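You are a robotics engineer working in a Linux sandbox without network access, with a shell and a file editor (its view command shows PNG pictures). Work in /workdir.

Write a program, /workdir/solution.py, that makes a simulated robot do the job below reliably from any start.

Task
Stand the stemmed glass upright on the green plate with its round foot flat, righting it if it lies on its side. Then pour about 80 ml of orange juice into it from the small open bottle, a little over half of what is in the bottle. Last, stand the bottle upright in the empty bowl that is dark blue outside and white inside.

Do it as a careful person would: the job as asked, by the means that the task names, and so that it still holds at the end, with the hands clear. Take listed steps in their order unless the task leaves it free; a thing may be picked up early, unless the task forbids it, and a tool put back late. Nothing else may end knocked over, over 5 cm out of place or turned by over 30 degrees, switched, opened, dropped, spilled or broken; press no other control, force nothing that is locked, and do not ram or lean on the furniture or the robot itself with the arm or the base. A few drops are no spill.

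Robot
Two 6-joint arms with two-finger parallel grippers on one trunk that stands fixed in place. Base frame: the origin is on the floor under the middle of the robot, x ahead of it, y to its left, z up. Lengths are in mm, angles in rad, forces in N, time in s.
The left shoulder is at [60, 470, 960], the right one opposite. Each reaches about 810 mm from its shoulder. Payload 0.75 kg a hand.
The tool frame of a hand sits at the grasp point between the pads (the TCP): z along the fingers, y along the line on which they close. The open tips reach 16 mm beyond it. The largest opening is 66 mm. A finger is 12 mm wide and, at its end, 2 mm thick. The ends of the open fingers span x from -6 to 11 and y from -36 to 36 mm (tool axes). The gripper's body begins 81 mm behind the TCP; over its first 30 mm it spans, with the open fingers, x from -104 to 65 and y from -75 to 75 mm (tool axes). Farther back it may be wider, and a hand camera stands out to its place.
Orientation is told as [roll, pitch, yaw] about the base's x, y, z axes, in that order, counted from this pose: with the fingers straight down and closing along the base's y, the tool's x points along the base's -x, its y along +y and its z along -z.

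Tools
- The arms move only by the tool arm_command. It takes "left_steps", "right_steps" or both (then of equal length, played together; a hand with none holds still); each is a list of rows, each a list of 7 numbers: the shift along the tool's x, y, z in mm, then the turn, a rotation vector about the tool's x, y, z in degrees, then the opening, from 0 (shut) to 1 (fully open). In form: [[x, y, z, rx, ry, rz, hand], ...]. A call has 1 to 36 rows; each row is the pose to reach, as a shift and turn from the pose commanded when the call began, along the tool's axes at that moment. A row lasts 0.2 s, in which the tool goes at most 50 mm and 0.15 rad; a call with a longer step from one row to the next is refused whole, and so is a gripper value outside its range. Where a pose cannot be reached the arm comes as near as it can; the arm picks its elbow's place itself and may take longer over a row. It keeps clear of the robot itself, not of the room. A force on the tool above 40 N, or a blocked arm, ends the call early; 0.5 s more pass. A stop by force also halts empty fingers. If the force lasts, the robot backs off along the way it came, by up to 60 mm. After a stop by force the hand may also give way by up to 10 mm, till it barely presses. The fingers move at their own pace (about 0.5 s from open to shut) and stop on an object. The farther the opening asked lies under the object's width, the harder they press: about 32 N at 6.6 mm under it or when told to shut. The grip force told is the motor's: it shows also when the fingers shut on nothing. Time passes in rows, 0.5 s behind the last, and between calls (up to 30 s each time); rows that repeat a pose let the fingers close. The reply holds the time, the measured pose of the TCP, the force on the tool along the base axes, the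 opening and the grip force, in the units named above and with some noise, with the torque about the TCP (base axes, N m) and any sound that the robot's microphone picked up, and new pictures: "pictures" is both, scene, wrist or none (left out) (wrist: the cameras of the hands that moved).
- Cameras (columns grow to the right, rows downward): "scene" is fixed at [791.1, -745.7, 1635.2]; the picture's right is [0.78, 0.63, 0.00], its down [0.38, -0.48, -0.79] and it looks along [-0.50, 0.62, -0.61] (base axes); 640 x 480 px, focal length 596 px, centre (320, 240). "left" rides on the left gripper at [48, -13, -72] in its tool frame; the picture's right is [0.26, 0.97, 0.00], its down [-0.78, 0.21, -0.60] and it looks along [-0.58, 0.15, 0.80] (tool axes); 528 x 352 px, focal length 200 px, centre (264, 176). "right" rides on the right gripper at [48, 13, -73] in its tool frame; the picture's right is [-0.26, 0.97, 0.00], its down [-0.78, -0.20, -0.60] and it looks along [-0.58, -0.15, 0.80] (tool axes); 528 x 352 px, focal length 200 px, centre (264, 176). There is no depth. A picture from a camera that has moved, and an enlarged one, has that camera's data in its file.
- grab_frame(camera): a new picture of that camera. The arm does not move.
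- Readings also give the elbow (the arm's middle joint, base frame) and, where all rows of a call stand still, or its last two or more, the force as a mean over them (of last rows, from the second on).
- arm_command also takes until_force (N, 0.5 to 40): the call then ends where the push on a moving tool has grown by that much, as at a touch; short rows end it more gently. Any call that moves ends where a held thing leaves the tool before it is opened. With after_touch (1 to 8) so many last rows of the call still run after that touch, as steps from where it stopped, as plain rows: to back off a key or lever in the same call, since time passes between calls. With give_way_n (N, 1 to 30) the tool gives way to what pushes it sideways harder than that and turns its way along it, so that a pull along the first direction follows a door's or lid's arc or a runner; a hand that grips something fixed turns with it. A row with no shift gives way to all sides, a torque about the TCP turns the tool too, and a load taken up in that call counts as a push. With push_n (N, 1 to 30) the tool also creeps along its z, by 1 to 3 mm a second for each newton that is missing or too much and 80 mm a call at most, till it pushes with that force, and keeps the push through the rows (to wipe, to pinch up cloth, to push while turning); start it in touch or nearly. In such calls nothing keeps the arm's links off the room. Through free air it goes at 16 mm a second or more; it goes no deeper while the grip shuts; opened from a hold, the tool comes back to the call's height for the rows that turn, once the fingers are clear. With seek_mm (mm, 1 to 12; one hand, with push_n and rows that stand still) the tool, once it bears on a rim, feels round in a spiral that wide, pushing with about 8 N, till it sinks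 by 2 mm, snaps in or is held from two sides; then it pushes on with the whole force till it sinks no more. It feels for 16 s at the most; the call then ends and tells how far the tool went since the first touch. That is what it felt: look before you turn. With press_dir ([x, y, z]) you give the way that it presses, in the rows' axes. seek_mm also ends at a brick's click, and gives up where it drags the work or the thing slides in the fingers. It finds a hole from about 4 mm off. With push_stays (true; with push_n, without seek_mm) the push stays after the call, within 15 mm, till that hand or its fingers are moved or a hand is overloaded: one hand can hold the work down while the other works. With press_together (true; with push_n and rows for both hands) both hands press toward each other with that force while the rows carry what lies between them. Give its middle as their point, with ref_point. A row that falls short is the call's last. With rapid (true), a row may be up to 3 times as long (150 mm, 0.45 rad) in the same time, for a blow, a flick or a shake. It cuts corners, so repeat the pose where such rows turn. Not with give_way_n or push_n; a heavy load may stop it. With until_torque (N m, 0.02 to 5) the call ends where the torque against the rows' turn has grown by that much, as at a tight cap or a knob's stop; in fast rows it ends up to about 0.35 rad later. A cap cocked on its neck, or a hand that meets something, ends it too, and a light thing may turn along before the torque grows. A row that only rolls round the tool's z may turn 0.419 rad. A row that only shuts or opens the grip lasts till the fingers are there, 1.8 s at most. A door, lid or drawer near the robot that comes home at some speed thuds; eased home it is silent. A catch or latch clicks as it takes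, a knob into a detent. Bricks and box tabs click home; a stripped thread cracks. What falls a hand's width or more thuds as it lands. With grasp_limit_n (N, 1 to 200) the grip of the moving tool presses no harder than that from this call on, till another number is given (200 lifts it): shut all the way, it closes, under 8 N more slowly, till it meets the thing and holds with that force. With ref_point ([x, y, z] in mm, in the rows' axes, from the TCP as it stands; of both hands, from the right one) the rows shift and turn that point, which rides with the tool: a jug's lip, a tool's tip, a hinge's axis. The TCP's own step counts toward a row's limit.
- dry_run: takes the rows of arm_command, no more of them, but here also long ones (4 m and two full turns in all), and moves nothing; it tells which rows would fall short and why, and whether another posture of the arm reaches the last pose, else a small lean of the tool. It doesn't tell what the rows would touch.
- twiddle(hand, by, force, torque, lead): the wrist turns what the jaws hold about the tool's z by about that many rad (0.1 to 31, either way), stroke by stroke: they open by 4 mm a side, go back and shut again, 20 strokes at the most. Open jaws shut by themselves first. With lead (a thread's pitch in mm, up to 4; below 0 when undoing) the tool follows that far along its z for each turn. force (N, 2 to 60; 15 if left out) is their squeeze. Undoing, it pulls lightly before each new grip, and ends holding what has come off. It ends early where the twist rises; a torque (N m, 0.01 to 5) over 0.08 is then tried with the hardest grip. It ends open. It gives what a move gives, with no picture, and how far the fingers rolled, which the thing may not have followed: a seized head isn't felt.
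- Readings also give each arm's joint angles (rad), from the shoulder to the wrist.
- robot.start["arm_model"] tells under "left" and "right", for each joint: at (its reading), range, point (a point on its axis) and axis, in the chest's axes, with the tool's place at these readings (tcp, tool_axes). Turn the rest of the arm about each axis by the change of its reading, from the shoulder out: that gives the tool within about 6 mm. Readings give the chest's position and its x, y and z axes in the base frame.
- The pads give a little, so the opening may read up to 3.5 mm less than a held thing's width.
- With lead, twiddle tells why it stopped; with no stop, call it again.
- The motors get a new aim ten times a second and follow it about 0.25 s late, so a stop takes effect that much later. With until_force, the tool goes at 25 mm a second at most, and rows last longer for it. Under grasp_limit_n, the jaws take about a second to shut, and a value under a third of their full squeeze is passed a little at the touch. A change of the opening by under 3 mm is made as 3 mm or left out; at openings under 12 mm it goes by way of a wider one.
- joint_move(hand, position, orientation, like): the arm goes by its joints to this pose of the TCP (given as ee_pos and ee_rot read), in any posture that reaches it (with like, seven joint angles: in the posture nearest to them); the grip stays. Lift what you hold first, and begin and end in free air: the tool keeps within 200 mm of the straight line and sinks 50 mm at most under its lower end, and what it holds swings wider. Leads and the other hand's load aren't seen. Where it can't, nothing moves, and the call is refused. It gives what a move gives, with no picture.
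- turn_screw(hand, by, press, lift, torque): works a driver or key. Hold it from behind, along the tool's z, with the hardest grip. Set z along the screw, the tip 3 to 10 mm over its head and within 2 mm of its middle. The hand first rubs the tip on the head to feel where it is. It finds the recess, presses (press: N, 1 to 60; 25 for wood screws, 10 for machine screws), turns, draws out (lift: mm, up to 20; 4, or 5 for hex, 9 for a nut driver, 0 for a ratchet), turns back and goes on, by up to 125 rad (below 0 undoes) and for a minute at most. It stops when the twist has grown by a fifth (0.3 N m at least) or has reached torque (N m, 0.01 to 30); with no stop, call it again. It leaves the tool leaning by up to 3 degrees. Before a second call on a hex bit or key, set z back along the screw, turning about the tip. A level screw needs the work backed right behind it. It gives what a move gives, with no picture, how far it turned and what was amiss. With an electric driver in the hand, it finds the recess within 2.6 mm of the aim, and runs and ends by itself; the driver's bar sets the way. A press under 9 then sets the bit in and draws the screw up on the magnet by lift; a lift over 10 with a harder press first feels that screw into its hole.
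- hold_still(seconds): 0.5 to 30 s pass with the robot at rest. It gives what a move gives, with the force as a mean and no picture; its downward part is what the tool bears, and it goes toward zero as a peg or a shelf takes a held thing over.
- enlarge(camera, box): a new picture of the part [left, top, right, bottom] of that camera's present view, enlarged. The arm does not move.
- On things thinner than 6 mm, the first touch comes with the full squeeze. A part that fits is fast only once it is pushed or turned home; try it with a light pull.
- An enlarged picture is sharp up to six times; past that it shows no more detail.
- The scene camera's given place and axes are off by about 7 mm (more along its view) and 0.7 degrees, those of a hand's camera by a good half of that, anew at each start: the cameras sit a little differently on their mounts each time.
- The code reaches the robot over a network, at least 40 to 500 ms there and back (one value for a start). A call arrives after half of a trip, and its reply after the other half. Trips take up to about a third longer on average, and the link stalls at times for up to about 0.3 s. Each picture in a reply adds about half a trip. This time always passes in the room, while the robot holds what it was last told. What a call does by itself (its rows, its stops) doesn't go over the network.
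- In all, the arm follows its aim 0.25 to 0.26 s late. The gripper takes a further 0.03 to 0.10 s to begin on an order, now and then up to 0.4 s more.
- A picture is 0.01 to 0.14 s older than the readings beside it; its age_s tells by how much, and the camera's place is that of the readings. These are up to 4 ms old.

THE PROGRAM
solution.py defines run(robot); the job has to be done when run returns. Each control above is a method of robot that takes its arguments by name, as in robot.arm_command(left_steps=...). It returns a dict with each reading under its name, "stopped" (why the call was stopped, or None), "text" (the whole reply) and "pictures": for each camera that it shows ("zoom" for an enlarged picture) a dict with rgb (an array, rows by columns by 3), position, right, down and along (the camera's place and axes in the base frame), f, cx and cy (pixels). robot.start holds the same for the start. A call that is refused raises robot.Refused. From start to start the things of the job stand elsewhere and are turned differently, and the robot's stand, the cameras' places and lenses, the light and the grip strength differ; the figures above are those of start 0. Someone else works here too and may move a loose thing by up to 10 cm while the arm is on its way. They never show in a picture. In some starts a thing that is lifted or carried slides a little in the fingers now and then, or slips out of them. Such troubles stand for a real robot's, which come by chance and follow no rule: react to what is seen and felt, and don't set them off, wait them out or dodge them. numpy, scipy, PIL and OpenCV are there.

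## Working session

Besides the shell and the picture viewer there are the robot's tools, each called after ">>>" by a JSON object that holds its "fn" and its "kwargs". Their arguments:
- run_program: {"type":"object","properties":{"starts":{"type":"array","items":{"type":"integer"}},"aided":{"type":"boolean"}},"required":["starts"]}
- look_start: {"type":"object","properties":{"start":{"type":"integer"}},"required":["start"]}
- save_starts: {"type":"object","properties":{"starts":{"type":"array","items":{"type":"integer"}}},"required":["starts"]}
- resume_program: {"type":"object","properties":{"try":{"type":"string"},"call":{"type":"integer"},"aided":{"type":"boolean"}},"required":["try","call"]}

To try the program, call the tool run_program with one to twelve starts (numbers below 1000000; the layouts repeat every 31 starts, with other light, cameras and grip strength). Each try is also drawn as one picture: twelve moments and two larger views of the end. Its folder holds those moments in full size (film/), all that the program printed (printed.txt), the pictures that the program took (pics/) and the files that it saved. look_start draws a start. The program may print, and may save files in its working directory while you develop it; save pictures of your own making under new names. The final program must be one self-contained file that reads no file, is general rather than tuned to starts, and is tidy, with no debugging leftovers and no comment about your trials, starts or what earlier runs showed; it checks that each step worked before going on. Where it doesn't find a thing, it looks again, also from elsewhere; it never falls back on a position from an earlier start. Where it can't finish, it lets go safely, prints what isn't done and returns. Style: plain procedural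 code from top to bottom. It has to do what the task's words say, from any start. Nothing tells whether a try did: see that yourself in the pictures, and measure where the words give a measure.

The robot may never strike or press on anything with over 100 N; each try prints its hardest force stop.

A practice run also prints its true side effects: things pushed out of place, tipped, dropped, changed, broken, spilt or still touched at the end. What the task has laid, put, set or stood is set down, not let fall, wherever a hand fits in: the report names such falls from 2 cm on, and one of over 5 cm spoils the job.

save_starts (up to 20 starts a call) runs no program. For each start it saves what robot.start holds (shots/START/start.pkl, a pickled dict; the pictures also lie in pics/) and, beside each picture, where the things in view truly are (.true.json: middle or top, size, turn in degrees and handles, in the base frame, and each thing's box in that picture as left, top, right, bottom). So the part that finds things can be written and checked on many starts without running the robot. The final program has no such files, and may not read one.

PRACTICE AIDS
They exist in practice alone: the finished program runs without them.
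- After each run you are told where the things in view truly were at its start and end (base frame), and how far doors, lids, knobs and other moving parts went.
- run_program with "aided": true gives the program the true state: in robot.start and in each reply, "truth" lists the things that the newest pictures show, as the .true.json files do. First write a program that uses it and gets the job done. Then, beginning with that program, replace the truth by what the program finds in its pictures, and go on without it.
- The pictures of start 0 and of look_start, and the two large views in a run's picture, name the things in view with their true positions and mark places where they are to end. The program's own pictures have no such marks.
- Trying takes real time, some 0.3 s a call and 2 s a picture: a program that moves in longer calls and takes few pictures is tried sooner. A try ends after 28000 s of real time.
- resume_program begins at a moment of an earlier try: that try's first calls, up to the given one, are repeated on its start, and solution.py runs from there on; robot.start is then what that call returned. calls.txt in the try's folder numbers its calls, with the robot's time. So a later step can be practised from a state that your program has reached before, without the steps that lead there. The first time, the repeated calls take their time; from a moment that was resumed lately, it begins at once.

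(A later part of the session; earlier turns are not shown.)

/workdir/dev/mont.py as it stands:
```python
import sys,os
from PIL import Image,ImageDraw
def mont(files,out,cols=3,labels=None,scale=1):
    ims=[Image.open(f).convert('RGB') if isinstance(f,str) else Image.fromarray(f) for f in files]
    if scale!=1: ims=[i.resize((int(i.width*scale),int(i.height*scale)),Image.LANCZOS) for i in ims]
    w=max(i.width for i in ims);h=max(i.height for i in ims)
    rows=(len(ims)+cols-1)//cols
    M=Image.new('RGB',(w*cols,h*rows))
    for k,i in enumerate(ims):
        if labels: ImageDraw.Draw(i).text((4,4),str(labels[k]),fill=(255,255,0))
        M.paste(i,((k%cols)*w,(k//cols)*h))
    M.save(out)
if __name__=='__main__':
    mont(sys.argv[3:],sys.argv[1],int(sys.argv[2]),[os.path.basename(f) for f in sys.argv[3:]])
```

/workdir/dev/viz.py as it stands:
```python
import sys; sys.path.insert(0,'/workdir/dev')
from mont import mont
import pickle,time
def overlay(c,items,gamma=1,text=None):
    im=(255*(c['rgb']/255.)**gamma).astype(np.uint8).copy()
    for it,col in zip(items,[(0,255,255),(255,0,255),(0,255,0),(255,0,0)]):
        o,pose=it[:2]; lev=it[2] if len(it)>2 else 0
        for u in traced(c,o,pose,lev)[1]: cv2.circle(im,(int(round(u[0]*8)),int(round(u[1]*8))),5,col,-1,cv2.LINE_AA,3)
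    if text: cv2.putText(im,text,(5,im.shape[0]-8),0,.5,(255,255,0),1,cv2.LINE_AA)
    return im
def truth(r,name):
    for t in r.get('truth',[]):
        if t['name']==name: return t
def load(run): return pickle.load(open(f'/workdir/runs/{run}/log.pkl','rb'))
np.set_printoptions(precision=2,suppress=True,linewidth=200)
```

```bash
cd /workdir; cat src/d_task.py
```

```text
# ---------------------------------------------------------------- looking

def look_at(rig, camera, thing, pose, margin):
    return look(rig, camera, pose[0] + pose[1][:, 2] * thing.height / 2, 0.58 * thing.height + margin)


def see_thing(rig, camera, thing, pose, within):
    """The pose of the glass or the bottle, which is within some mm of a pose and turned about as that is."""
    grain = max(within / 12, 2.0)
    offsets = offsets_within(within, grain, np.arange(-within, within + 1, grain))
    picture = look_at(rig, camera, thing, pose, within)
    pose, _, match = thing.search(picture, [(pose, rig.level)], offsets, grain, (20, 20, 20, 4, 4, 4, 0.3))
    if match < thing.match:
        raise Trouble(f"the {thing.name} is not where it was")
    return pose


def on_counter(position):
    return np.array([position[0], position[1], COUNTER])


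def see_dish(rig, hand, dish, place):
    """The place of the plate or the bowl, near a place. As it stands level, it puts the hand's camera right."""
    for within in (50, 170):
        pose = find_dish(look(rig, hand, place + UP * dish.rim[1], dish.rim[0] + within), dish, place, within, 5)
        if pose is not None:
            level = (on_counter(pose[0]), swing(pose[1][:, 2], UP) @ pose[1])
            rig.trim[hand] = compose(compose(level, inverse(pose)), rig.trim[hand])
            return level[0]
    raise Trouble(f"the {dish.name} is not where it was")


def watch(rig, hand, place, nearest=220, height=245):
    """Puts a hand where its camera has a clear view of a place on the counter and of what is over it."""
    back = heading(bearing(hand, place))
    ways = ([facing(hand, place - back * d + UP * height, 30 + 5500 / d)] for d in range(nearest, 560, 20))
    travel(rig, hand, first_in_reach(hand, ways)[0])


def survey(rig, find, name):
    """Seeks a thing all over the counter: by the scene camera, then by the hands' cameras."""
    found = find("scene", rig.robot.grab_frame(camera="scene")["pictures"]["scene"])
    for hand, y in (("left", 100), ("right", -200), ("left", 350), ("right", -450)):
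        if found is None and hand != rig.holder:
            watch(rig, hand, np.array([500, y, COUNTER]))
            found = find(hand, rig.robot.grab_frame(camera=hand)["pictures"][hand])
            rest(rig, hand)
    if found is None:
        raise Trouble(f"the {name} was not found")
    return found


def seek_dish(rig, dish):
    """The place of the plate or the bowl, roughly."""
    def find(camera, picture):
        return find_dish(picture, dish, *WORKSPACE, 2 if camera == "scene" else 5)
    return on_counter(survey(rig, find, dish.name)[0])


def bottle_standing(rig, camera, place, within, levels):
    """Pose, level and match of the bottle, standing on the counter or in a dish within some mm of a place."""
    guesses = [((on_counter(place), yawed(a)), level) for a in range(0, 90, 15) for level in levels]
    picture = look_at(rig, camera, BOTTLE, guesses[0][0], within)
    return search_bottle(picture, guesses, offsets_within(within, 4, (-16, -8, 0, 8, 16)), 4, (20, 20, 15, 3, 3, 8, 5))


def seek_bottle(rig):
    """The pose of the standing bottle and the level of its juice, both roughly."""
    def find(camera, picture):
        colour, offsets = orangeness(picture), offsets_within(WORKSPACE[1], 6)
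        guess = ((WORKSPACE[0], np.eye(3)), rig.level or 60)
        for (place, _), _ in likeliest([guess], offsets, 15, lambda p, l: juice_contrast(picture, colour, p, l, offsets, 6), 4):
            bottle, level, match = bottle_standing(rig, camera, place, 30, [rig.level] if rig.level else range(45, 90, 10))
            if match > BOTTLE.match + 0.1:
                return bottle, level
    return survey(rig, find, "bottle")


def seek_glass(rig, plate):
    """The pose of the glass, found by the right camera from one place after another round the plate."""
    lying = [yawed(a) @ turn([0, np.radians(81), 0]) for a in range(0, 360, 10)]
    for x in (0, -90, 90):
        for y in (-250, -400, -100, 50, 200):
            middle = plate + [x, y, 52]
            views = [drawn_back((middle, turn([0, -np.radians(lean), 0]) @ hand_axes(90, 92)), 175) for lean in range(0, 60, 10)]
            for view in [view for view in views if posture("right", view) is not None][:1]:
                travel(rig, "right", view)
                guesses = [((middle - axes[:, 2] * GLASS_HEIGHT / 2, axes), 0) for axes in lying]
                guesses.append(((middle - UP * 49, np.eye(3)), 0))
                offsets = offsets_within(130, 4, (-14, 0, 14))
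                glass, _, match = search_glass(look(rig, "right", middle, 200), guesses, offsets, 4, (20, 20, 20, 5, 5, 5, 1))
                if match > GLASS.match + 0.1:
                    return glass
    raise Trouble("the glass was not found")


# ---------------------------------------------------------------- holding

def grasp(rig, hand, thing, pose):
    """Shuts the fingers on a thing that is seen at a pose."""
    held = compose(inverse(hand_pose(rig.reading, hand)), pose)
    set_grip(rig, hand, 0.0)
    if not thing.width - 4.5 < grip_width(rig, hand) < thing.width + 2.5:
        raise Trouble(f"the fingers did not close on the {thing.name} as they should")
    rig.holder, rig.thing, rig.held = hand, thing, held


def held_pose(rig):
    return compose(hand_pose(rig.reading, rig.holder), rig.held)


def lift(rig, height):
    """Lifts what has just been grasped, and notes where it was taken from."""
    rig.taken_from = hand_pose(rig.reading, rig.holder)
    glide(rig, rig.holder, raised(rig.aim[rig.holder], height), 110)


def withdraw(rig, hand):
    """Opens a hand, draws it back along its fingers and takes it clear of the counter."""
    if hand == rig.holder:
        rig.holder = None
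    set_grip(rig, hand, 1.0)
    for distance in (120, 90, 60):
        if posture(hand, drawn_back(rig.aim[hand], distance)) is not None:
            glide(rig, hand, drawn_back(rig.aim[hand], distance), 90)
            break
    rest(rig, hand)


def stand_in(rig, dish, place):
    """Stands the held thing in the middle of a dish while the other hand's camera watches both.

    Gives the dish's place.
    """
    hand, watcher = rig.holder, OTHER[rig.holder]
    hover = dish.rim[1] + 14
    thing, within = held_pose(rig), 50
    for _ in range(7):
        place = see_dish(rig, watcher, dish, place)
        thing = see_thing(rig, watcher, rig.thing, thing, within)
        now = hand_pose(rig.reading, hand)
        righting = swing(thing[1][:, 2], UP)
        standing = in_arm_plane(hand, (place + righting @ (now[0] - thing[0]), righting @ now[1]))
        if level_distance(thing[0], place) < 6 and abs(thing[0][2] - COUNTER - hover) < 12 and angle(thing[1][:, 2], UP) < 5:
            settle(rig, hand, raised(standing, dish.floor + 8), 60, plane=True)
            touch_down(rig, hand)
            withdraw(rig, hand)
            return place
        settle(rig, hand, raised(standing, hover), plane=True)
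        thing, within = compose(hand_pose(rig.reading, hand), compose(inverse(now), thing)), 20
    raise Trouble(f"the {rig.thing.name} did not come to rest over the {dish.name}")


# ---------------------------------------------------------------- the glass

def glass_approach(glass):
    """The grasp on the stem, and the pose from which the hand looks at it first."""
    axis = glass[1][:, 2]
    stem = glass[0] + axis * GLASS_GRIP
    if angle(axis, UP) < 30:
        grasps = [facing("right", stem, GLASS_DIP)]
    else:
        axes = hand_axes(azimuth_of(axis), angle(axis, UP) + GLASS_DIP)
        grasps = [(stem, turn(axis * np.radians(lean)) @ axes) for lean in (0, 12, -12, 24, -24, 36, -36)]
    return first_in_reach("right", ([pose, drawn_back(pose, 140), raised(pose, 150)] for pose in grasps))[:2]


def pick_glass(rig, plate):
    """Leads the right hand's open fingers round the stem by sight, shuts them and lifts the glass."""
    glass = seek_glass(rig, plate)
    travel(rig, "right", glass_approach(glass)[1])
    for distance, within in ((70, 30), (25, 12), (0, 10)):
        glass = see_thing(rig, "right", GLASS, glass, within)
        pose = drawn_back(glass_approach(glass)[0], distance)
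        if distance:
            glide(rig, "right", pose)
        settle(rig, "right", pose, rounds=2 if distance else 5)
    grasp(rig, "right", GLASS, glass)
    lift(rig, 140)


def glass_on_plate(rig):
    """The pose of the glass by the left camera, if it stands flat on the plate's floor; else None."""
    rig.plate = see_dish(rig, "left", PLATE, rig.plate)
    try:
        glass = see_thing(rig, "left", GLASS, (rig.plate + UP * PLATE.floor, np.eye(3)), 16)
    except Trouble:
        return None
    return glass if level_distance(glass[0], rig.plate) < 14 and angle(glass[1][:, 2], UP) < 4 else None


def stand_glass(rig):
    """Takes the glass by its stem, rights it and stands it in the middle of the plate."""
    rig.plate = seek_dish(rig, PLATE)
    watch(rig, "left", rig.plate)
    rig.plate = see_dish(rig, "left", PLATE, rig.plate)
    if rig.thing is BOTTLE or rig.holder is None:
        if rig.thing is not None and glass_on_plate(rig) is not None:
            return rest(rig, "left")
        put_back(rig)
        pick_glass(rig, rig.plate)
    over = rig.plate + UP * (PLATE.floor + GLASS_GRIP + 85)
    if angle(held_pose(rig)[1][:, 2], UP) > 30:
        glide(rig, "right", facing("right", over + UP * 30, 70))
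    travel(rig, "right", facing("right", over, GLASS_DIP))
    rig.plate = stand_in(rig, PLATE, rig.plate)
    if glass_on_plate(rig) is None:
        raise Trouble("the glass does not stand flat on the plate")
    rest(rig, "left")


# ---------------------------------------------------------------- the bottle

def squared(bottle, azimuth):
    """The same pose of the square bottle, with its x axis as near to an azimuth as can be."""
    return bottle[0], bottle[1] @ yawed(90 * round((azimuth - azimuth_of(bottle[1][:, 0])) / 90))


def bottle_grasp(bottle, height, dip):
    return compose(bottle, (UP * height, hand_axes(0, dip)))


def carrying_dip(place):
    """The steepest dip with which the left hand can lift the bottle out of the bowl at a place."""
    over = on_counter(place) + UP * (BOWL.rim[1] + CARRY_GRIP + 70)
    dips = [dip for dip in np.arange(CARRY_DIP, 30, -5) if posture("left", facing("left", over, dip)) is not None]
    if not dips:
        raise Trouble("a place lies beyond the left arm's reach")
    return dips[0]


def close_on_bottle(rig, hand, bottle, height, dip):
    """Leads the open fingers round the bottle by sight and shuts them."""
    for distance, within in ((80, 24), (42, 12)):
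        pose = drawn_back(bottle_grasp(bottle, height, dip), distance)
        glide(rig, hand, pose, 120)
        settle(rig, hand, pose, rounds=3)
        bottle = see_thing(rig, hand, BOTTLE, bottle, within)
    settle(rig, hand, bottle_grasp(bottle, height, dip), 60)
    grasp(rig, hand, BOTTLE, bottle)


def pick_bottle(rig):
    """Takes the standing bottle with the left hand, high up by two faces, and lifts it."""
    bottle, level = seek_bottle(rig)
    bottle, dip = squared(bottle, bearing("left", bottle[0])), carrying_dip(bottle[0])
    travel(rig, "left", drawn_back(bottle_grasp(bottle, CARRY_GRIP + 20, dip + 8), 130))
    found, level, match = bottle_standing(rig, "left", bottle[0], 60, (level - 8, level, level + 8))
    if match < BOTTLE.match:
        raise Trouble("the bottle is not where it was")
    rig.level = rig.level or level
    close_on_bottle(rig, "left", squared(found, azimuth_of(bottle[1][:, 0])), CARRY_GRIP, dip)
    lift(rig, 160)


def hand_over(rig, height, dip):
    """Passes the bottle to the other hand, which takes it by the two free faces."""
    giver, taker = rig.holder, OTHER[rig.holder]
    azimuths = {"left": -39.0, "right": 51.0}
    glide(rig, giver, compose((HANDOVER, yawed(azimuths[giver])), inverse(rig.held)), 130)
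    bottle = squared(held_pose(rig), azimuths[taker])
    travel(rig, taker, drawn_back(bottle_grasp(bottle, height, dip), 130))
    close_on_bottle(rig, taker, see_thing(rig, taker, BOTTLE, bottle, 48), height, dip)
    withdraw(rig, giver)


def put_back(rig):
    """Sets down what a hand holds, if anything, where it was taken from."""
    if rig.holder == "right" and rig.thing is BOTTLE:
        hand_over(rig, CARRY_GRIP, carrying_dip(rig.taken_from[0]))
    if rig.holder is not None:
        travel(rig, rig.holder, raised(rig.taken_from, 150))
        glide(rig, rig.holder, raised(rig.taken_from, 25), 100)
        touch_down(rig, rig.holder)
        withdraw(rig, rig.holder)


# ---------------------------------------------------------------- pouring

def measure_held(rig):
    """Looks at the bottle in the right hand: notes how it lies there and how much has left it."""
    bottle = held_pose(rig)
    picture = look_at(rig, "right", BOTTLE, bottle, 10)
    offsets = offsets_within(10, 2, range(-16, 17, 2))
    bottle, _, match = search_bottle(picture, [(bottle, juice_level(picture, bottle))], offsets, 2, (6, 6, 6, 3, 3, 4, 5))
    if match < BOTTLE.match:
        raise Trouble("the bottle is not seen in the hand")
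    rig.held = compose(inverse(hand_pose(rig.reading, "right")), bottle)
    level = juice_level(picture, bottle)
    rig.full = rig.full or (level, rig.level)
    rig.poured = (rig.full[0] - level) * ML_PER_MM
    rig.level = rig.full[1] - rig.poured / ML_PER_MM


def pouring_pose(rig, glass):
    """The right hand's pose beside the glass, from which a roll about its fingers tips the bottle over it."""
    azimuth = bearing("right", glass) + np.degrees(np.arcsin(POUR_ASIDE / level_distance(glass, SHOULDERS["right"])))
    grip = -rig.held[0] @ rig.held[1][:, 2]
    base = glass + (POUR_ASIDE + POUR_GRIP - grip) * heading(azimuth + 90) + UP * (GLASS_HEIGHT + POUR_ABOVE - grip)
    return in_arm_plane("right", compose((base, yawed(azimuth)), inverse(rig.held)))


def sight_glass(rig):
    """Shows the left camera the bottle above the glass. Gives the glass's place as the right arm reckons it."""
    pose = raised(pouring_pose(rig, rig.plate + UP * PLATE.floor), 120)
    glide(rig, "right", pose, 130)
    watch(rig, "left", on_counter(pose[0]), 220, 295)
    glass = glass_on_plate(rig)
    if glass is None:
        rig.step = 0
        raise Trouble("the glass no longer stands on the plate")
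    bottle = held_pose(rig)
    return glass[0] + bottle[0] - see_thing(rig, "left", BOTTLE, bottle, 48)[0]


def tip(rig, tilt):
    """Rolls the bottle over till it leans by some degrees, lets it run out, and rights it again."""
    upright = rig.aim["right"]
    glide(rig, "right", (upright[0], upright[1] @ yawed(np.interp(rig.level, *SPILLING) - 12)))
    position, axes = rig.aim["right"]
    glide(rig, "right", (position, axes @ yawed(tilt - angle(held_pose(rig)[1][:, 2], UP))), 18)
    rig.robot.hold_still(seconds=3)
    glide(rig, "right", upright)


def pour(rig):
    """Pours in small helpings. After each, the level tells how far the bottle truly leant."""
    measure_held(rig)
    glass = sight_glass(rig)
    tilt = np.interp(rig.level, *SPILLING) + 3
    for _ in range(10):
        if rig.poured > WANTED_ML - 4:
            rest(rig, "left")
            return glide(rig, "right", raised(rig.aim["right"], 50), 80)
        pose, plate = pouring_pose(rig, glass), rig.plate
        glide(rig, "right", pose, 100)
        settle(rig, "right", pose, plane=True, rounds=3)
        rig.plate = see_dish(rig, "left", PLATE, plate)
        if level_distance(rig.plate, plate) > 15:
            raise Trouble("the plate has been moved")
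        before = rig.poured
        tip(rig, tilt)
        measure_held(rig)
        missing = WANTED_ML - rig.poured
        helping = missing if missing < 25 else 0.8 * missing
        tilt += np.interp(rig.level - helping / ML_PER_MM, *SPILLING) - np.interp(rig.level, *SPILLING)
    raise Trouble("the juice does not run as it should")


def serve_juice(rig):
    if rig.holder is None:
        pick_bottle(rig)
    if rig.holder == "left":
        hand_over(rig, POUR_GRIP, POUR_DIP)
    pour(rig)


def stand_bottle(rig):
    """Stands the bottle in the middle of the bowl with the left hand."""
    if rig.holder is None:
        pick_bottle(rig)
    bowl = seek_dish(rig, BOWL)
    dip = carrying_dip(bowl)
    if rig.holder == "right":
        hand_over(rig, CARRY_GRIP, dip)
    glide(rig, "left", facing("left", bowl + UP * (BOWL.rim[1] + 45 + CARRY_GRIP), dip), 130)
    watch(rig, "right", bowl)
    bowl = see_dish(rig, "right", BOWL, stand_in(rig, BOWL, bowl))
    guesses = [((bowl + UP * BOWL.floor, yawed(a)), rig.level) for a in range(0, 90, 15)]
    picture = look_at(rig, "right", BOTTLE, guesses[0][0], 30)
    bottle, _, match = search_bottle(picture, guesses, offsets_within(30, 3), 3, (20, 20, 0.5, 4, 4, 8, 0.3))
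    if match < BOTTLE.match or level_distance(bottle[0], bowl) > 20 or angle(bottle[1][:, 2], UP) > 8:
        raise Trouble("the bottle does not stand upright in the bowl")
    rest(rig, "right")


# ---------------------------------------------------------------- the job

def recover(rig):
    """After a trouble: notes a lost thing, takes the empty hands away, and rights and raises a held thing."""
    rig.reading = rig.robot.hold_still(seconds=1)
    if rig.holder is not None and grip_width(rig, rig.holder) < 2.5:
        rig.holder = None
    for hand in sorted(HANDS, key=lambda hand: hand == rig.holder):
        try:
            if hand != rig.holder:
                withdraw(rig, hand)
            else:
                position, axes = rig.aim[hand]
                righting = swing(held_pose(rig)[1][:, 2], UP) if rig.thing is BOTTLE else np.eye(3)
                glide(rig, hand, (position + UP * np.clip(COUNTER + 230 - position[2], 0, 150), righting @ axes), 120)
        except Trouble as trouble:
            print(f"While drawing back, {trouble}.")


def run(robot):
    rig = SimpleNamespace(robot=robot, reading=robot.start, aim={}, opening={}, mount={}, trim={"scene": UNMOVED},
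                          holder=None, thing=None, held=None, taken_from=None,
                          step=0, plate=None, level=0.0, full=None, poured=0.0)
    for hand in HANDS:
        rig.aim[hand], rig.opening[hand], rig.trim[hand] = hand_pose(robot.start, hand), 1.0, UNMOVED
        rig.mount[hand] = compose(inverse(rig.aim[hand]), camera_of(robot.start["pictures"][hand]))
    steps = ((stand_glass, "standing the glass on the plate"), (serve_juice, "pouring the juice"),
             (stand_bottle, "standing the bottle in the bowl"))
    for _ in range(TRIES):
        try:
            while rig.step < len(steps):
                steps[rig.step][0](rig)
                rig.step += 1
            print(f"Done: the glass stands on the plate with about {rig.poured:.0f} ml in it, the bottle in the bowl.")
            return
        except Trouble as trouble:
            print(f"While {steps[rig.step][1]}: {trouble}.")
            recover(rig)
    try:
        put_back(rig)
    except Trouble as trouble:
        print(f"The {rig.thing.name} could not be put back: {trouble}.")
    print(f"Not done: {', '.join(name for _, name in steps[rig.step:])}. About {rig.poured:.0f} ml are poured.")
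```

```bash
cd /workdir; cat dev/lib.py dev/tail.py dev/t.py dev/vm.py; ls runs; ls runs/013_start1 | head -50; cat runs/013_start1/dbg.txt | head -60
```

```text
import sys,glob,pickle,time
sys.path.insert(0,'/workdir/dev')
exec(''.join(open(f).read() for f in sorted(glob.glob('/workdir/src/*.py'))))
exec(open('/workdir/dev/viz.py').read())
def fits(run): return [(m,r) for t,m,r in load(run) if t=='fit']
def show(items,cols=3,scale=1,out='/workdir/dev/v.png'): mont(items,out,cols,None,scale)
def desc(f): 
    p,l,m=f; z=p[1][:,2]
    return '%s tilt %.1f az %.0f yaw %.1f lev %.1f m %.2f'%(p[0].round(1),angle(z,UP),azimuth_of(z),azimuth_of(p[1][:,0])%90,l,m)
def magnified(pic,box,k,gamma=.7):
    x0,y0,x1,y1=box
    rgb=cv2.resize((255*(pic['rgb'][y0:y1,x0:x1]/255)**gamma).astype(np.uint8),None,fx=k,fy=k,interpolation=cv2.INTER_CUBIC)
    return dict(pic,rgb=rgb,f=pic['f']*k,cx=(pic['cx']-x0)*k,cy=(pic['cy']-y0)*k)
def around(pic,outline,pose,level,size=640,pad=12):
    u=traced(pic,outline,pose,level)[1]; H,W=pic['rgb'].shape[:2]
    lo=np.maximum(u.min(0)-pad,0).astype(int); hi=np.minimum(u.max(0)+pad,[W,H]).astype(int)
    return magnified(pic,(*lo,*hi),size/(hi-lo).max())
def over(pic,outline,pose,level=0,size=640,text=None):
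    c=around(pic,outline,pose,level,size); im=c['rgb'].copy()
    for u in traced(c,outline,pose,level)[1]: cv2.circle(im,(int(round(u[0]*8)),int(round(u[1]*8))),9,(0,255,255),-1,cv2.LINE_AA,3)
    if text: cv2.putText(im,text,(5,im.shape[0]-8),0,.5,(255,255,0),1,cv2.LINE_AA)
    return im

# ======================================================= DEV TAIL
import pickle, time, traceback, sys
np.set_printoptions(precision=1, suppress=True, linewidth=220)
_D = SimpleNamespace(log=[], out=None, n=0, truth={}, depth=0, t=0.0, rig=None, calls=0)
def note(*a):
    _print(*a, file=_D.out); _D.out.flush()
def _caller(skip=('follow','take_reply','look','call','wrapped','glide','travel','<lambda>','<listcomp>','search_glass','search_bottle','see_thing','look_at','find_dish','find','survey','see_dish','bottle_standing')):
    f = sys._getframe(1); names=[]
    while f and f.f_code.co_name != 'run':
        if f.f_code.co_name not in skip and not f.f_code.co_name.startswith('_'): names.append(f.f_code.co_name)
        f = f.f_back
    return '<'.join(names[:2])
class _Proxy:
    def __init__(s, robot):
        s._r = robot; s.start = robot.start; s.Refused = robot.Refused; s.calls=0
        _D.log.append(('start', {}, robot.start)); s._truth(robot.start)
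    def _truth(s, r):
        for t in r.get('truth') or []: _D.truth[t['name']] = t
    def __getattr__(s, name):
        def call(**kw):
            try: r = getattr(s._r, name)(**kw)
            except s._r.Refused as e:
                note('REFUSED', name, e); raise
            s.calls += 1; _D.calls = s.calls
            _D.log.append((_caller(), dict(kw, _name=name), r)); s._truth(r)
            _D.t = r.get('time', _D.t)
            if name == 'hold_still' and kw['seconds'] == 3 and _D.truth: _tipped()
            return r
        return call
_take_reply = take_reply
def take_reply(rig, hand, reply, aim):
    _D.rig = rig
    p, R = hand_pose(reply, hand)
    note('#%d %.1f %s %s at' % (rig.robot.calls, reply['time'], _caller(), hand[0]), p, 'err', p - aim[0], np.degrees(turn_of(R @ aim[1].T)), 'F', np.array(reply[hand + '_contact_force']).round(),
         'w', reply[hand + '_grip_width'], reply[hand + '_gripper_force'], 'q4,5 %.2f %.2f' % tuple(reply[hand + '_joint angles'][4:6]), reply['stopped'] or '',
         ' | '.join(l for l in reply['text'].split('\n') if not l.startswith(('left_', 'right_', 'time', 'chest')) and 'joints allow' not in l))
    _take_reply(rig, hand, reply, aim)
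def _draw(c, items, text):
    im = c['rgb'].copy()
    for (o, pose, lev), col in zip(items, [(0, 255, 255), (255, 0, 255)]):
        for u in traced(c, o, pose, lev)[1]: cv2.circle(im, (int(round(u[0] * 8)), int(round(u[1] * 8))), 7, col, -1, cv2.LINE_AA, 3)
    _D.n += 1
    cv2.putText(im, '%d %s' % (_D.n, text), (5, im.shape[0] - 8), 0, .5, (255, 255, 0), 1, cv2.LINE_AA)
    cv2.imwrite('v%03d.jpg' % _D.n, im[..., ::-1], [1, 88])
def _say(tag, picture, outline, pose, level, match, t0, args):
    z = pose[1][:, 2]
    _draw(picture, [(outline, pose, level)], '%s %s %.2f' % (_caller(), outline.__name__[:-8], match))
    note('   v%d %s %s %s' % (_D.n, _caller(), tag, outline.__name__[:-8]), pose[0], 'tilt %.1f az %.0f yaw %.1f level %.1f match %.2f (%.1fs)' % (angle(z, UP), azimuth_of(z), azimuth_of(pose[1][:, 0]) % 90, level, match, time.process_time() - t0))
    _D.log.append(('fit', dict(truth=dict(_D.truth), call=_D.calls, v=_D.n, tag=tag, who=_caller(), outline=outline.__name__, picture=picture, args=args), dict(pose=pose, level=level, match=match)))
def _wrap(fn, outline):
    def wrapped(picture, *a, **k):
        t0 = time.process_time(); r = fn(picture, *a, **k)
        _say('search', picture, outline, *r, t0, a)
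        return r
    return wrapped
search_glass, search_bottle = _wrap(search_glass, glass_outline), _wrap(search_bottle, bottle_outline)
GLASS.search, BOTTLE.search = search_glass, search_bottle
_find_dish = find_dish
def find_dish(picture, dish, *a, **k):
    t0 = time.process_time(); r = _find_dish(picture, dish, *a, **k)
    def outline(*_): return ring(*dish.rim, 120)
    outline.__name__ = dish.name + '_outline'
    if r is None:
        _draw(picture, [], 'no dish'); note('   v%d %s no %s' % (_D.n, _caller(), dish.name))
        _D.log.append(('fit', dict(v=_D.n, tag='dish', who=_caller(), outline=outline.__name__, picture=picture, args=a), None))
    else: _say('dish', picture, outline, r, 0, 0, t0, a)
    return r
def _tipped():
    rig = _D.rig
    _draw(look(rig, 'scene', rig.plate + UP * 150, 130), [], 'tipped')
    b, g = _D.truth.get('juice bottle'), _D.truth.get('coupe glass')
    note('   TIPPED v%d read %.1f' % (_D.n, angle(held_pose(rig)[1][:, 2], UP)), 'az %.0f' % azimuth_of(held_pose(rig)[1][:, 2]), b, g['centre'])
_measure_held = measure_held
def measure_held(rig):
    _measure_held(rig)
    note('   POURED %.1f level %.1f full' % (rig.poured, rig.level), rig.full, 'held', -rig.held[0] @ rig.held[1], np.degrees(turn_of(rig.held[1] @ hand_axes(0, POUR_DIP))))
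_print = print
def print(*a, **k):
    _print(*a, **k)
    if 'file' not in k: note('!!', *a)
_run = run
def run(robot):
    _D.out = open('dbg.txt', 'w')
    try: _run(_Proxy(robot))
    except Exception:
        note(traceback.format_exc()); print(traceback.format_exc().strip().split('\n')[-1])
    pickle.dump(_D.log, open('log.pkl', 'wb'))
    _D.out.close()
exec(open('/workdir/dev/lib.py').read())
import os,collections
for d in sorted(glob.glob('runs/00[6-9]*')+glob.glob('runs/01*')):
    if not os.path.exists(d+'/log.pkl'): continue
    try: L=load(os.path.basename(d))
    except Exception as e: print(d,e); continue
    if len(L[0])!=3: print(d,'old',len(L)); continue
    c=collections.Counter((m['who'].split('<')[0],m['outline'][:5]) for t,m,r in L if t=='fit' and 'who' in m)
    print(d,len(L),sum('pictures' in r and len(r['pictures']) for t,m,r in L if isinstance(r,dict)),dict(c) if c else [t for t,m,r in L if isinstance(r,dict) and r.get('pictures')])
F={m['v']:(m,r) for m,r in fits('013_start1')}
ims=[]
for v in (8,10,12,14,24,26):
    m,r=F[v]; p=m['picture']; g=m['args'][0][0][0]
    guesses=[((g[0]+g[1][:,2]*57-turn(np.radians([a,b,0]))@UP*57,turn(np.radians([a,b,0]))),0) for a in (-12,-6,0,6,12) for b in (-12,-6,0,6,12)]
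    off=offsets_within(50,3,range(-48,49,3))
    f=search_glass(p,guesses,off,3,(20,20,20,5,5,5,1))
    print(v,desc((g,0,0)),'->',desc(f),m['truth']['coupe glass'])
    ims.append(over(p,glass_outline,f[0],0,520))
show(ims,3)
"vm.py run_dir first last [cols] [scale]: montage of overlays"
import sys,glob; sys.path.insert(0,'/workdir/dev')
from mont import mont
d=sys.argv[1]; d=sorted(glob.glob('/workdir/runs/*'))[int(d)] if d.startswith('-') else glob.glob(f'/workdir/runs/{d}')[0]
sel=sys.argv[2]
ids=list(range(int(sel.split('-')[0]),int(sel.split('-')[1])+1)) if '-' in sel else list(map(int,sel.split(',')))
import os
fs=[f for f in (f'{d}/v{i:03d}.jpg' for i in ids) if os.path.exists(f)]
mont(fs,'/workdir/dev/v.png',int(sys.argv[3]) if len(sys.argv)>3 else 3,None,float(sys.argv[4]) if len(sys.argv)>4 else 1)
003_start3
004_start8
005_start8
006_start0
006_start1
006_start12
006_start14
006_start20
006_start3
006_start5
006_start6
007_start8
008_start8
009_start0
009_start3
010_start0
010_start3
011_start0
012_start0
013_start1
013_start2
013_start3
013_start4
calls.txt
dbg.txt
film
film.png
log.pkl
pics
printed.txt
solution.py
v001.jpg
v002.jpg
v003.jpg
v004.jpg
v005.jpg
v006.jpg
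v007.jpg
v008.jpg
v009.jpg
v010.jpg
v011.jpg
v012.jpg
v013.jpg
v014.jpg
v015.jpg
v016.jpg
v017.jpg
v018.jpg
v019.jpg
v020.jpg
v021.jpg
v022.jpg
v023.jpg
v024.jpg
v025.jpg
v026.jpg
v027.jpg
v028.jpg
v029.jpg
v030.jpg
v031.jpg
v032.jpg
v033.jpg
v034.jpg
v035.jpg
v036.jpg
v037.jpg
v038.jpg
v039.jpg
v040.jpg
v041.jpg
v042.jpg
   v1 seek_dish<stand_glass dish plate [ 462.1 -184.3  889. ] tilt 1.0 az 81 yaw 90.0 level 0.0 match 0.00 (0.4s)
#2 2.4 watch<stand_glass l at [ 347.8    6.1 1136. ] err [ 0.9  2.9 -9. ] [1.5 0.9 0.3] F [-10.  16. -10.] w 66.0 0.0 q4,5 0.00 1.24  
   v2 stand_glass dish plate [ 455.2 -185.4  910.1] tilt 4.5 az -174 yaw 90.0 level 0.0 match 0.00 (0.5s)
#4 4.9 seek_glass<pick_glass r at [ 453.  -430.8 1122.3] err [-2.2 -1.5 -4.6] [-0.   1.2 -0.5] F [-15.  -3.  -9.] w 66.0 0.1 q4,5 -0.04 1.85  
   v3 seek_glass<pick_glass search glass [ 471.9 -416.1  941.1] tilt 75.4 az 91 yaw 89.9 level 0.0 match 0.59 (1.6s)
#6 7.8 pick_glass<stand_glass r at [ 468.7 -354.7 1090.3] err [-2.4 -2.  -4.9] [-0.1  1.3 -0.1] F [-16.  -5.  -8.] w 66.0 0.2 q4,5 -0.05 1.80  
   v4 pick_glass<stand_glass search glass [ 470.3 -418.3  937.8] tilt 75.1 az 90 yaw 89.6 level 0.0 match 0.56 (0.3s)
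#8 9.8 pick_glass<stand_glass r at [ 471.2 -358.4 1009.7] err [  1.1   1.1 -12.7] [-0.7  2.   0.4] F [16.  5.  4.] w 66.0 0.1 q4,5 -0.05 1.54  
#9 11.0 settle<pick_glass r at [ 471.  -360.1 1017.4] err [  2.    0.5 -17.7] [-0.7  2.7  0.4] F [15.  5.  2.] w 66.0 0.1 q4,5 -0.05 1.53  
#10 12.0 settle<pick_glass r at [ 470.3 -360.5 1022.5] err [  2.2  -0.5 -17.7] [-0.6  2.6 -0.2] F [14.  3.  0.] w 66.0 0.1 q4,5 -0.05 1.53  
   v5 pick_glass<stand_glass search glass [ 471.7 -420.1  936.3] tilt 73.8 az 90 yaw 89.4 level 0.0 match 0.56 (0.3s)
#12 14.0 pick_glass<stand_glass r at [ 471.3 -364.9  975.9] err [-0.3 -0.3 -1.3] [-0.3  0.1  0.1] F [1. 1. 7.] w 66.0 0.0 q4,5 -0.04 1.38  
   v6 pick_glass<stand_glass search glass [ 472.4 -420.5  940. ] tilt 75.6 az 90 yaw 86.8 level 0.0 match 0.51 (0.3s)
#14 15.8 settle<pick_glass r at [ 472.9 -366.3  955.4] err [-0.2 -1.3 -0.1] [0.1 0.4 0.1] F [ 2. -1.  6.] w 66.0 0.1 q4,5 -0.05 1.33  
#15 17.6 set_grip<grasp r at [ 472.7 -366.6  953.9] err [-0.4 -1.6 -1.6] [-0.1  0.4  0. ] F [-12.  -3.   0.] w 7.8 32.1 q4,5 -0.06 1.33  
#16 20.4 lift<pick_glass r at [ 474.3 -365.  1083.2] err [  1.2   0.  -12.3] [-0.5  1.7 -0.3] F [-10.  -3. -12.] w 6.2 32.4 q4,5 -0.06 1.78  
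#17 24.2 stand_glass r at [ 457.9 -185.  1056.2] err [  2.7   0.4 -21.8] [-1.7  2.6 -0.1] F [ 8.  5. -3.] w 6.0 31.8 q4,5 0.00 1.31  
#18 26.8 stand_glass r at [ 457.4 -184.8 1026.3] err [  2.2   0.6 -21.7] [-1.8  2.4 -0.1] F [13.  8. -4.] w 6.0 32.7 q4,5 -0.00 -0.21  
   v7 stand_in<stand_glass dish plate [ 455.2 -185.   899.8] tilt 0.2 az -105 yaw 90.0 level 0.0 match 0.00 (0.4s)
   v8 stand_in<stand_glass search glass [ 482.8 -200.5  975.3] tilt 2.9 az 26 yaw 34.7 level 0.0 match 0.40 (0.3s)
#21 29.8 settle<stand_in r at [ 425.8 -172.2 1001.3] err [ 0.5 -1.3 -3.5] [-0.6  0.6 -0.2] F [1. 1. 7.] w 6.0 32.2 q4,5 0.00 -0.47  
#22 31.0 settle<stand_in r at [ 425.1 -168.8  981.5] err [-1.9  0.3 -5.2] [-0.6  0.4  0.3] F [-5. -1.  3.] w 6.0 32.1 q4,5 -0.01 -0.47  
#23 32.0 settle<stand_in r at [ 426.9 -172.2  979. ] err [-2.5 -1.6 -9.3] [-0.9  1.2  0. ] F [-8. -8. -2.] w 6.0 31.6 q4,5 0.00 -0.46  
#24 33.1 settle<stand_in r at [ 427.2 -171.   980.4] err [ -2.8  -2.2 -12.1] [-1.4  1.5  0.2] F [-5. -4.  0.] w 6.0 31.8 q4,5 -0.01 -0.46  
   v9 stand_in<stand_glass dish plate [ 455.2 -185.4  899.9] tilt 0.3 az 81 yaw 90.0 level 0.0 match 0.00 (0.5s)
   v10 stand_in<stand_glass search glass [ 435.7 -192.2  912.4] tilt 1.9 az 29 yaw 38.6 level 0.0 match 0.27 (0.3s)
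#27 35.6 settle<stand_in r at [ 443.6 -164.8 1002.8] err [ -3.9  -1.7 -10.3] [-0.6  1.1  0.2] F [-11.  -8.  -0.] w 6.0 31.8 q4,5 -0.01 -0.44  
   v11 stand_in<stand_glass dish plate [ 454.9 -185.4  900.1] tilt 0.2 az -101 yaw 90.0 level 0.0 match 0.00 (0.4s)
   v12 stand_in<stand_glass search glass [ 455.2 -199.7  945.2] tilt 0.6 az 18 yaw 37.9 level 0.0 match 0.31 (0.3s)
#30 37.7 settle<stand_in r at [ 445.7 -153.9  990. ] err [ -1.   -5.  -10.9] [-1.   1.3 -0.3] F [-9. -8.  3.] w 6.0 32.0 q4,5 -0.00 -0.48  
#31 38.7 settle<stand_in r at [ 443.2 -149.7  992.2] err [-0.6 -4.  -9.3] [-1.1  1.  -0.2] F [-6. -7.  3.] w 6.0 32.2 q4,5 0.00 -0.50  
   v13 stand_in<stand_glass dish plate [ 454.9 -185.6  900.2] tilt 0.3 az 64 yaw 90.0 level 0.0 match 0.00 (0.4s)
   v14 stand_in<stand_glass search glass [ 464.6 -178.1  935.6] tilt 0.7 az 117 yaw 39.3 level 0.0 match 0.28 (0.3s)
#34 41.0 settle<stand_in r at [ 436.2 -153.8  982.1] err [  1.8   0.  -17.2] [-1.5  1.9 -0.1] F [10.  7. -3.] w 6.0 32.2 q4,5 0.00 -0.52  
#35 42.0 settle<stand_in r at [ 433.1 -156.8  986.8] err [  1.1   1.  -20.4] [-1.6  2.4 -0.2] F [12. 10. -8.] w 6.0 31.7 q4,5 0.00 -0.52  
   v15 stand_in<stand_glass dish plate [ 455.1 -185.7  899.9] tilt 0.2 az 147 yaw 90.0 level 0.0 match 0.00 (0.4s)
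   v16 stand_in<stand_glass search glass [ 438.5 -160.7  931.9] tilt 3.4 az -2 yaw 39.1 level 0.0 match 0.31 (0.3s)
#38 44.4 settle<stand_in r at [ 445.1 -181.5  989.7] err [ -0.3   1.2 -18.2] [-1.5  2.   0.3] F [10. 10. -6.] w 6.0 31.7 q4,5 -0.01 -0.60  
   v17 stand_in<stand_glass dish plate [ 454.9 -185.3  900.1] tilt 0.3 az -90 yaw 90.0 level 0.0 match 0.00 (0.5s)
   v18 stand_in<stand_glass search glass [ 458.4 -191.6  932.7] tilt 2.1 az -172 yaw 36.8 level 0.0 match 0.30 (0.3s)
#41 46.7 settle<stand_in r at [ 443.  -178.7  983.4] err [ -0.9  -2.5 -25.3] [-2.1  2.3 -0.2] F [  1.  -0. -15.] w 6.0 32.1 q4,5 0.01 -0.55  
#42 47.7 settle<stand_in r at [ 444.4 -174.6  989.7] err [ -0.2  -2.2 -26. ] [-2.1  2.7 -0.2] F [  1.  -1. -14.] w 6.0 31.2 q4,5 -0.00 -0.53  
   v19 stand_in<stand_glass dish plate [ 454.8 -185.4  899.7] tilt 0.1 az -86 yaw 90.0 level 0.0 match 0.00 (0.4s)
   v20 stand_in<stand_glass search glass [ 443.6 -178.   938.4] tilt 0.7 az 128 yaw 37.0 level 0.0 match 0.31 (0.3s)
#45 50.0 settle<stand_in r at [ 453.  -181.7  995.7] err [ -3.3  -1.4 -14.6] [-1.3  1.6  0.2] F [-7. -5. -2.] w 6.0 32.0 q4,5 -0.00 -0.55  
#46 51.2 settle<stand_in r at [ 455.3 -182.8  990.7] err [-4.  -1.7 -8.3] [-0.9  0.7  0.2] F [-11.  -6.  -0.] w 6.0 31.8 q4,5 -0.00 -0.56  
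#47 52.2 settle<stand_in r at [ 456.9 -182.9  984.7] err [-3.1 -2.1 -7.9] [-0.7  0.7  0. ] F [-10.  -6.   1.] w 6.0 31.9 q4,5 0.00 -0.55  
!! While standing the glass on the plate: the glass did not come to rest over the plate.
#49 55.2 set_grip<withdraw l at [ 348.1    1.9 1134.9] err [  1.2  -1.3 -10.1] [ 1.1  0.8 -0. ] F [-1.  3.  0.] w 66.0 0.0 q4,5 0.00 1.24  
#50 58.2 withdraw<recover l at [ 315.1   52.9 1222.8] err [  4.2  -8.9 -20.5] [ 2.3  1.2 -0.1] F [-1.  1. -9.] w 66.0 0.0 q4,5 -0.00 1.53  
#51 60.2 rest<withdraw l at [ 231.5  297.9 1166.6] err [ 1.5 -2.1 -3.4] [ 0.9  0.7 -0.1] F [ 4. -7. 10.] w 66.0 0.2 q4,5 -0.01 1.43  
#52 62.8 recover r at [ 461.5 -177.9 1102.2] err [  1.5   2.9 -27.8] [-1.9  2.6  0.2] F [  2.   2. -12.] w 6.0 31.9 q4,5 -0.01 -0.06  
   v21 seek_dish<stand_glass dish plate [ 461.7 -183.5  888.5] tilt 0.3 az 10 yaw 90.0 level 0.0 match 0.00 (0.3s)
#54 65.1 watch<stand_glass l at [ 347.4    7.3 1135.9] err [ 0.9  3.3 -9.1] [1.4 1.  0.2] F [-9. 15. -8.] w 66.0 0.0 q4,5 0.00 1.24  
   v22 stand_glass dish plate [ 455.3 -185.5  909.9] tilt 4.5 az -173 yaw 90.0 level 0.0 match 0.00 (0.5s)
#56 66.7 stand_glass r at [ 455.3 -186.3 1044.6] err [-0.  -0.8 -3.4] [-0.5  0.6 -0.2] F [0. 1. 6.] w 6.0 31.5 q4,5 0.02 -0.21  
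   v23 stand_in<stand_glass dish plate [ 454.9 -185.2  900.1] tilt 0.1 az -83 yaw 0.0 level 0.0 match 0.00 (0.4s)
   v24 stand_in<stand_glass search glass [ 484.9 -213.2  974.7] tilt 2.7 az -40 yaw 34.5 level 0.0 match 0.37 (0.4s)
#59 70.1 settle<stand_in r at [ 422.9 -157.1 1000.4] err [ 0.1 -1.7 -3.9] [-0.5  0.7 -0.4] F [ 2. -1.  6.] w 6.0 32.1 q4,5 0.01 -0.40  
   v25 stand_in<stand_glass dish plate [ 455.3 -185.5  899.8] tilt 0.2 az 111 yaw 89.9 level 0.0 match 0.00 (0.5s)
```

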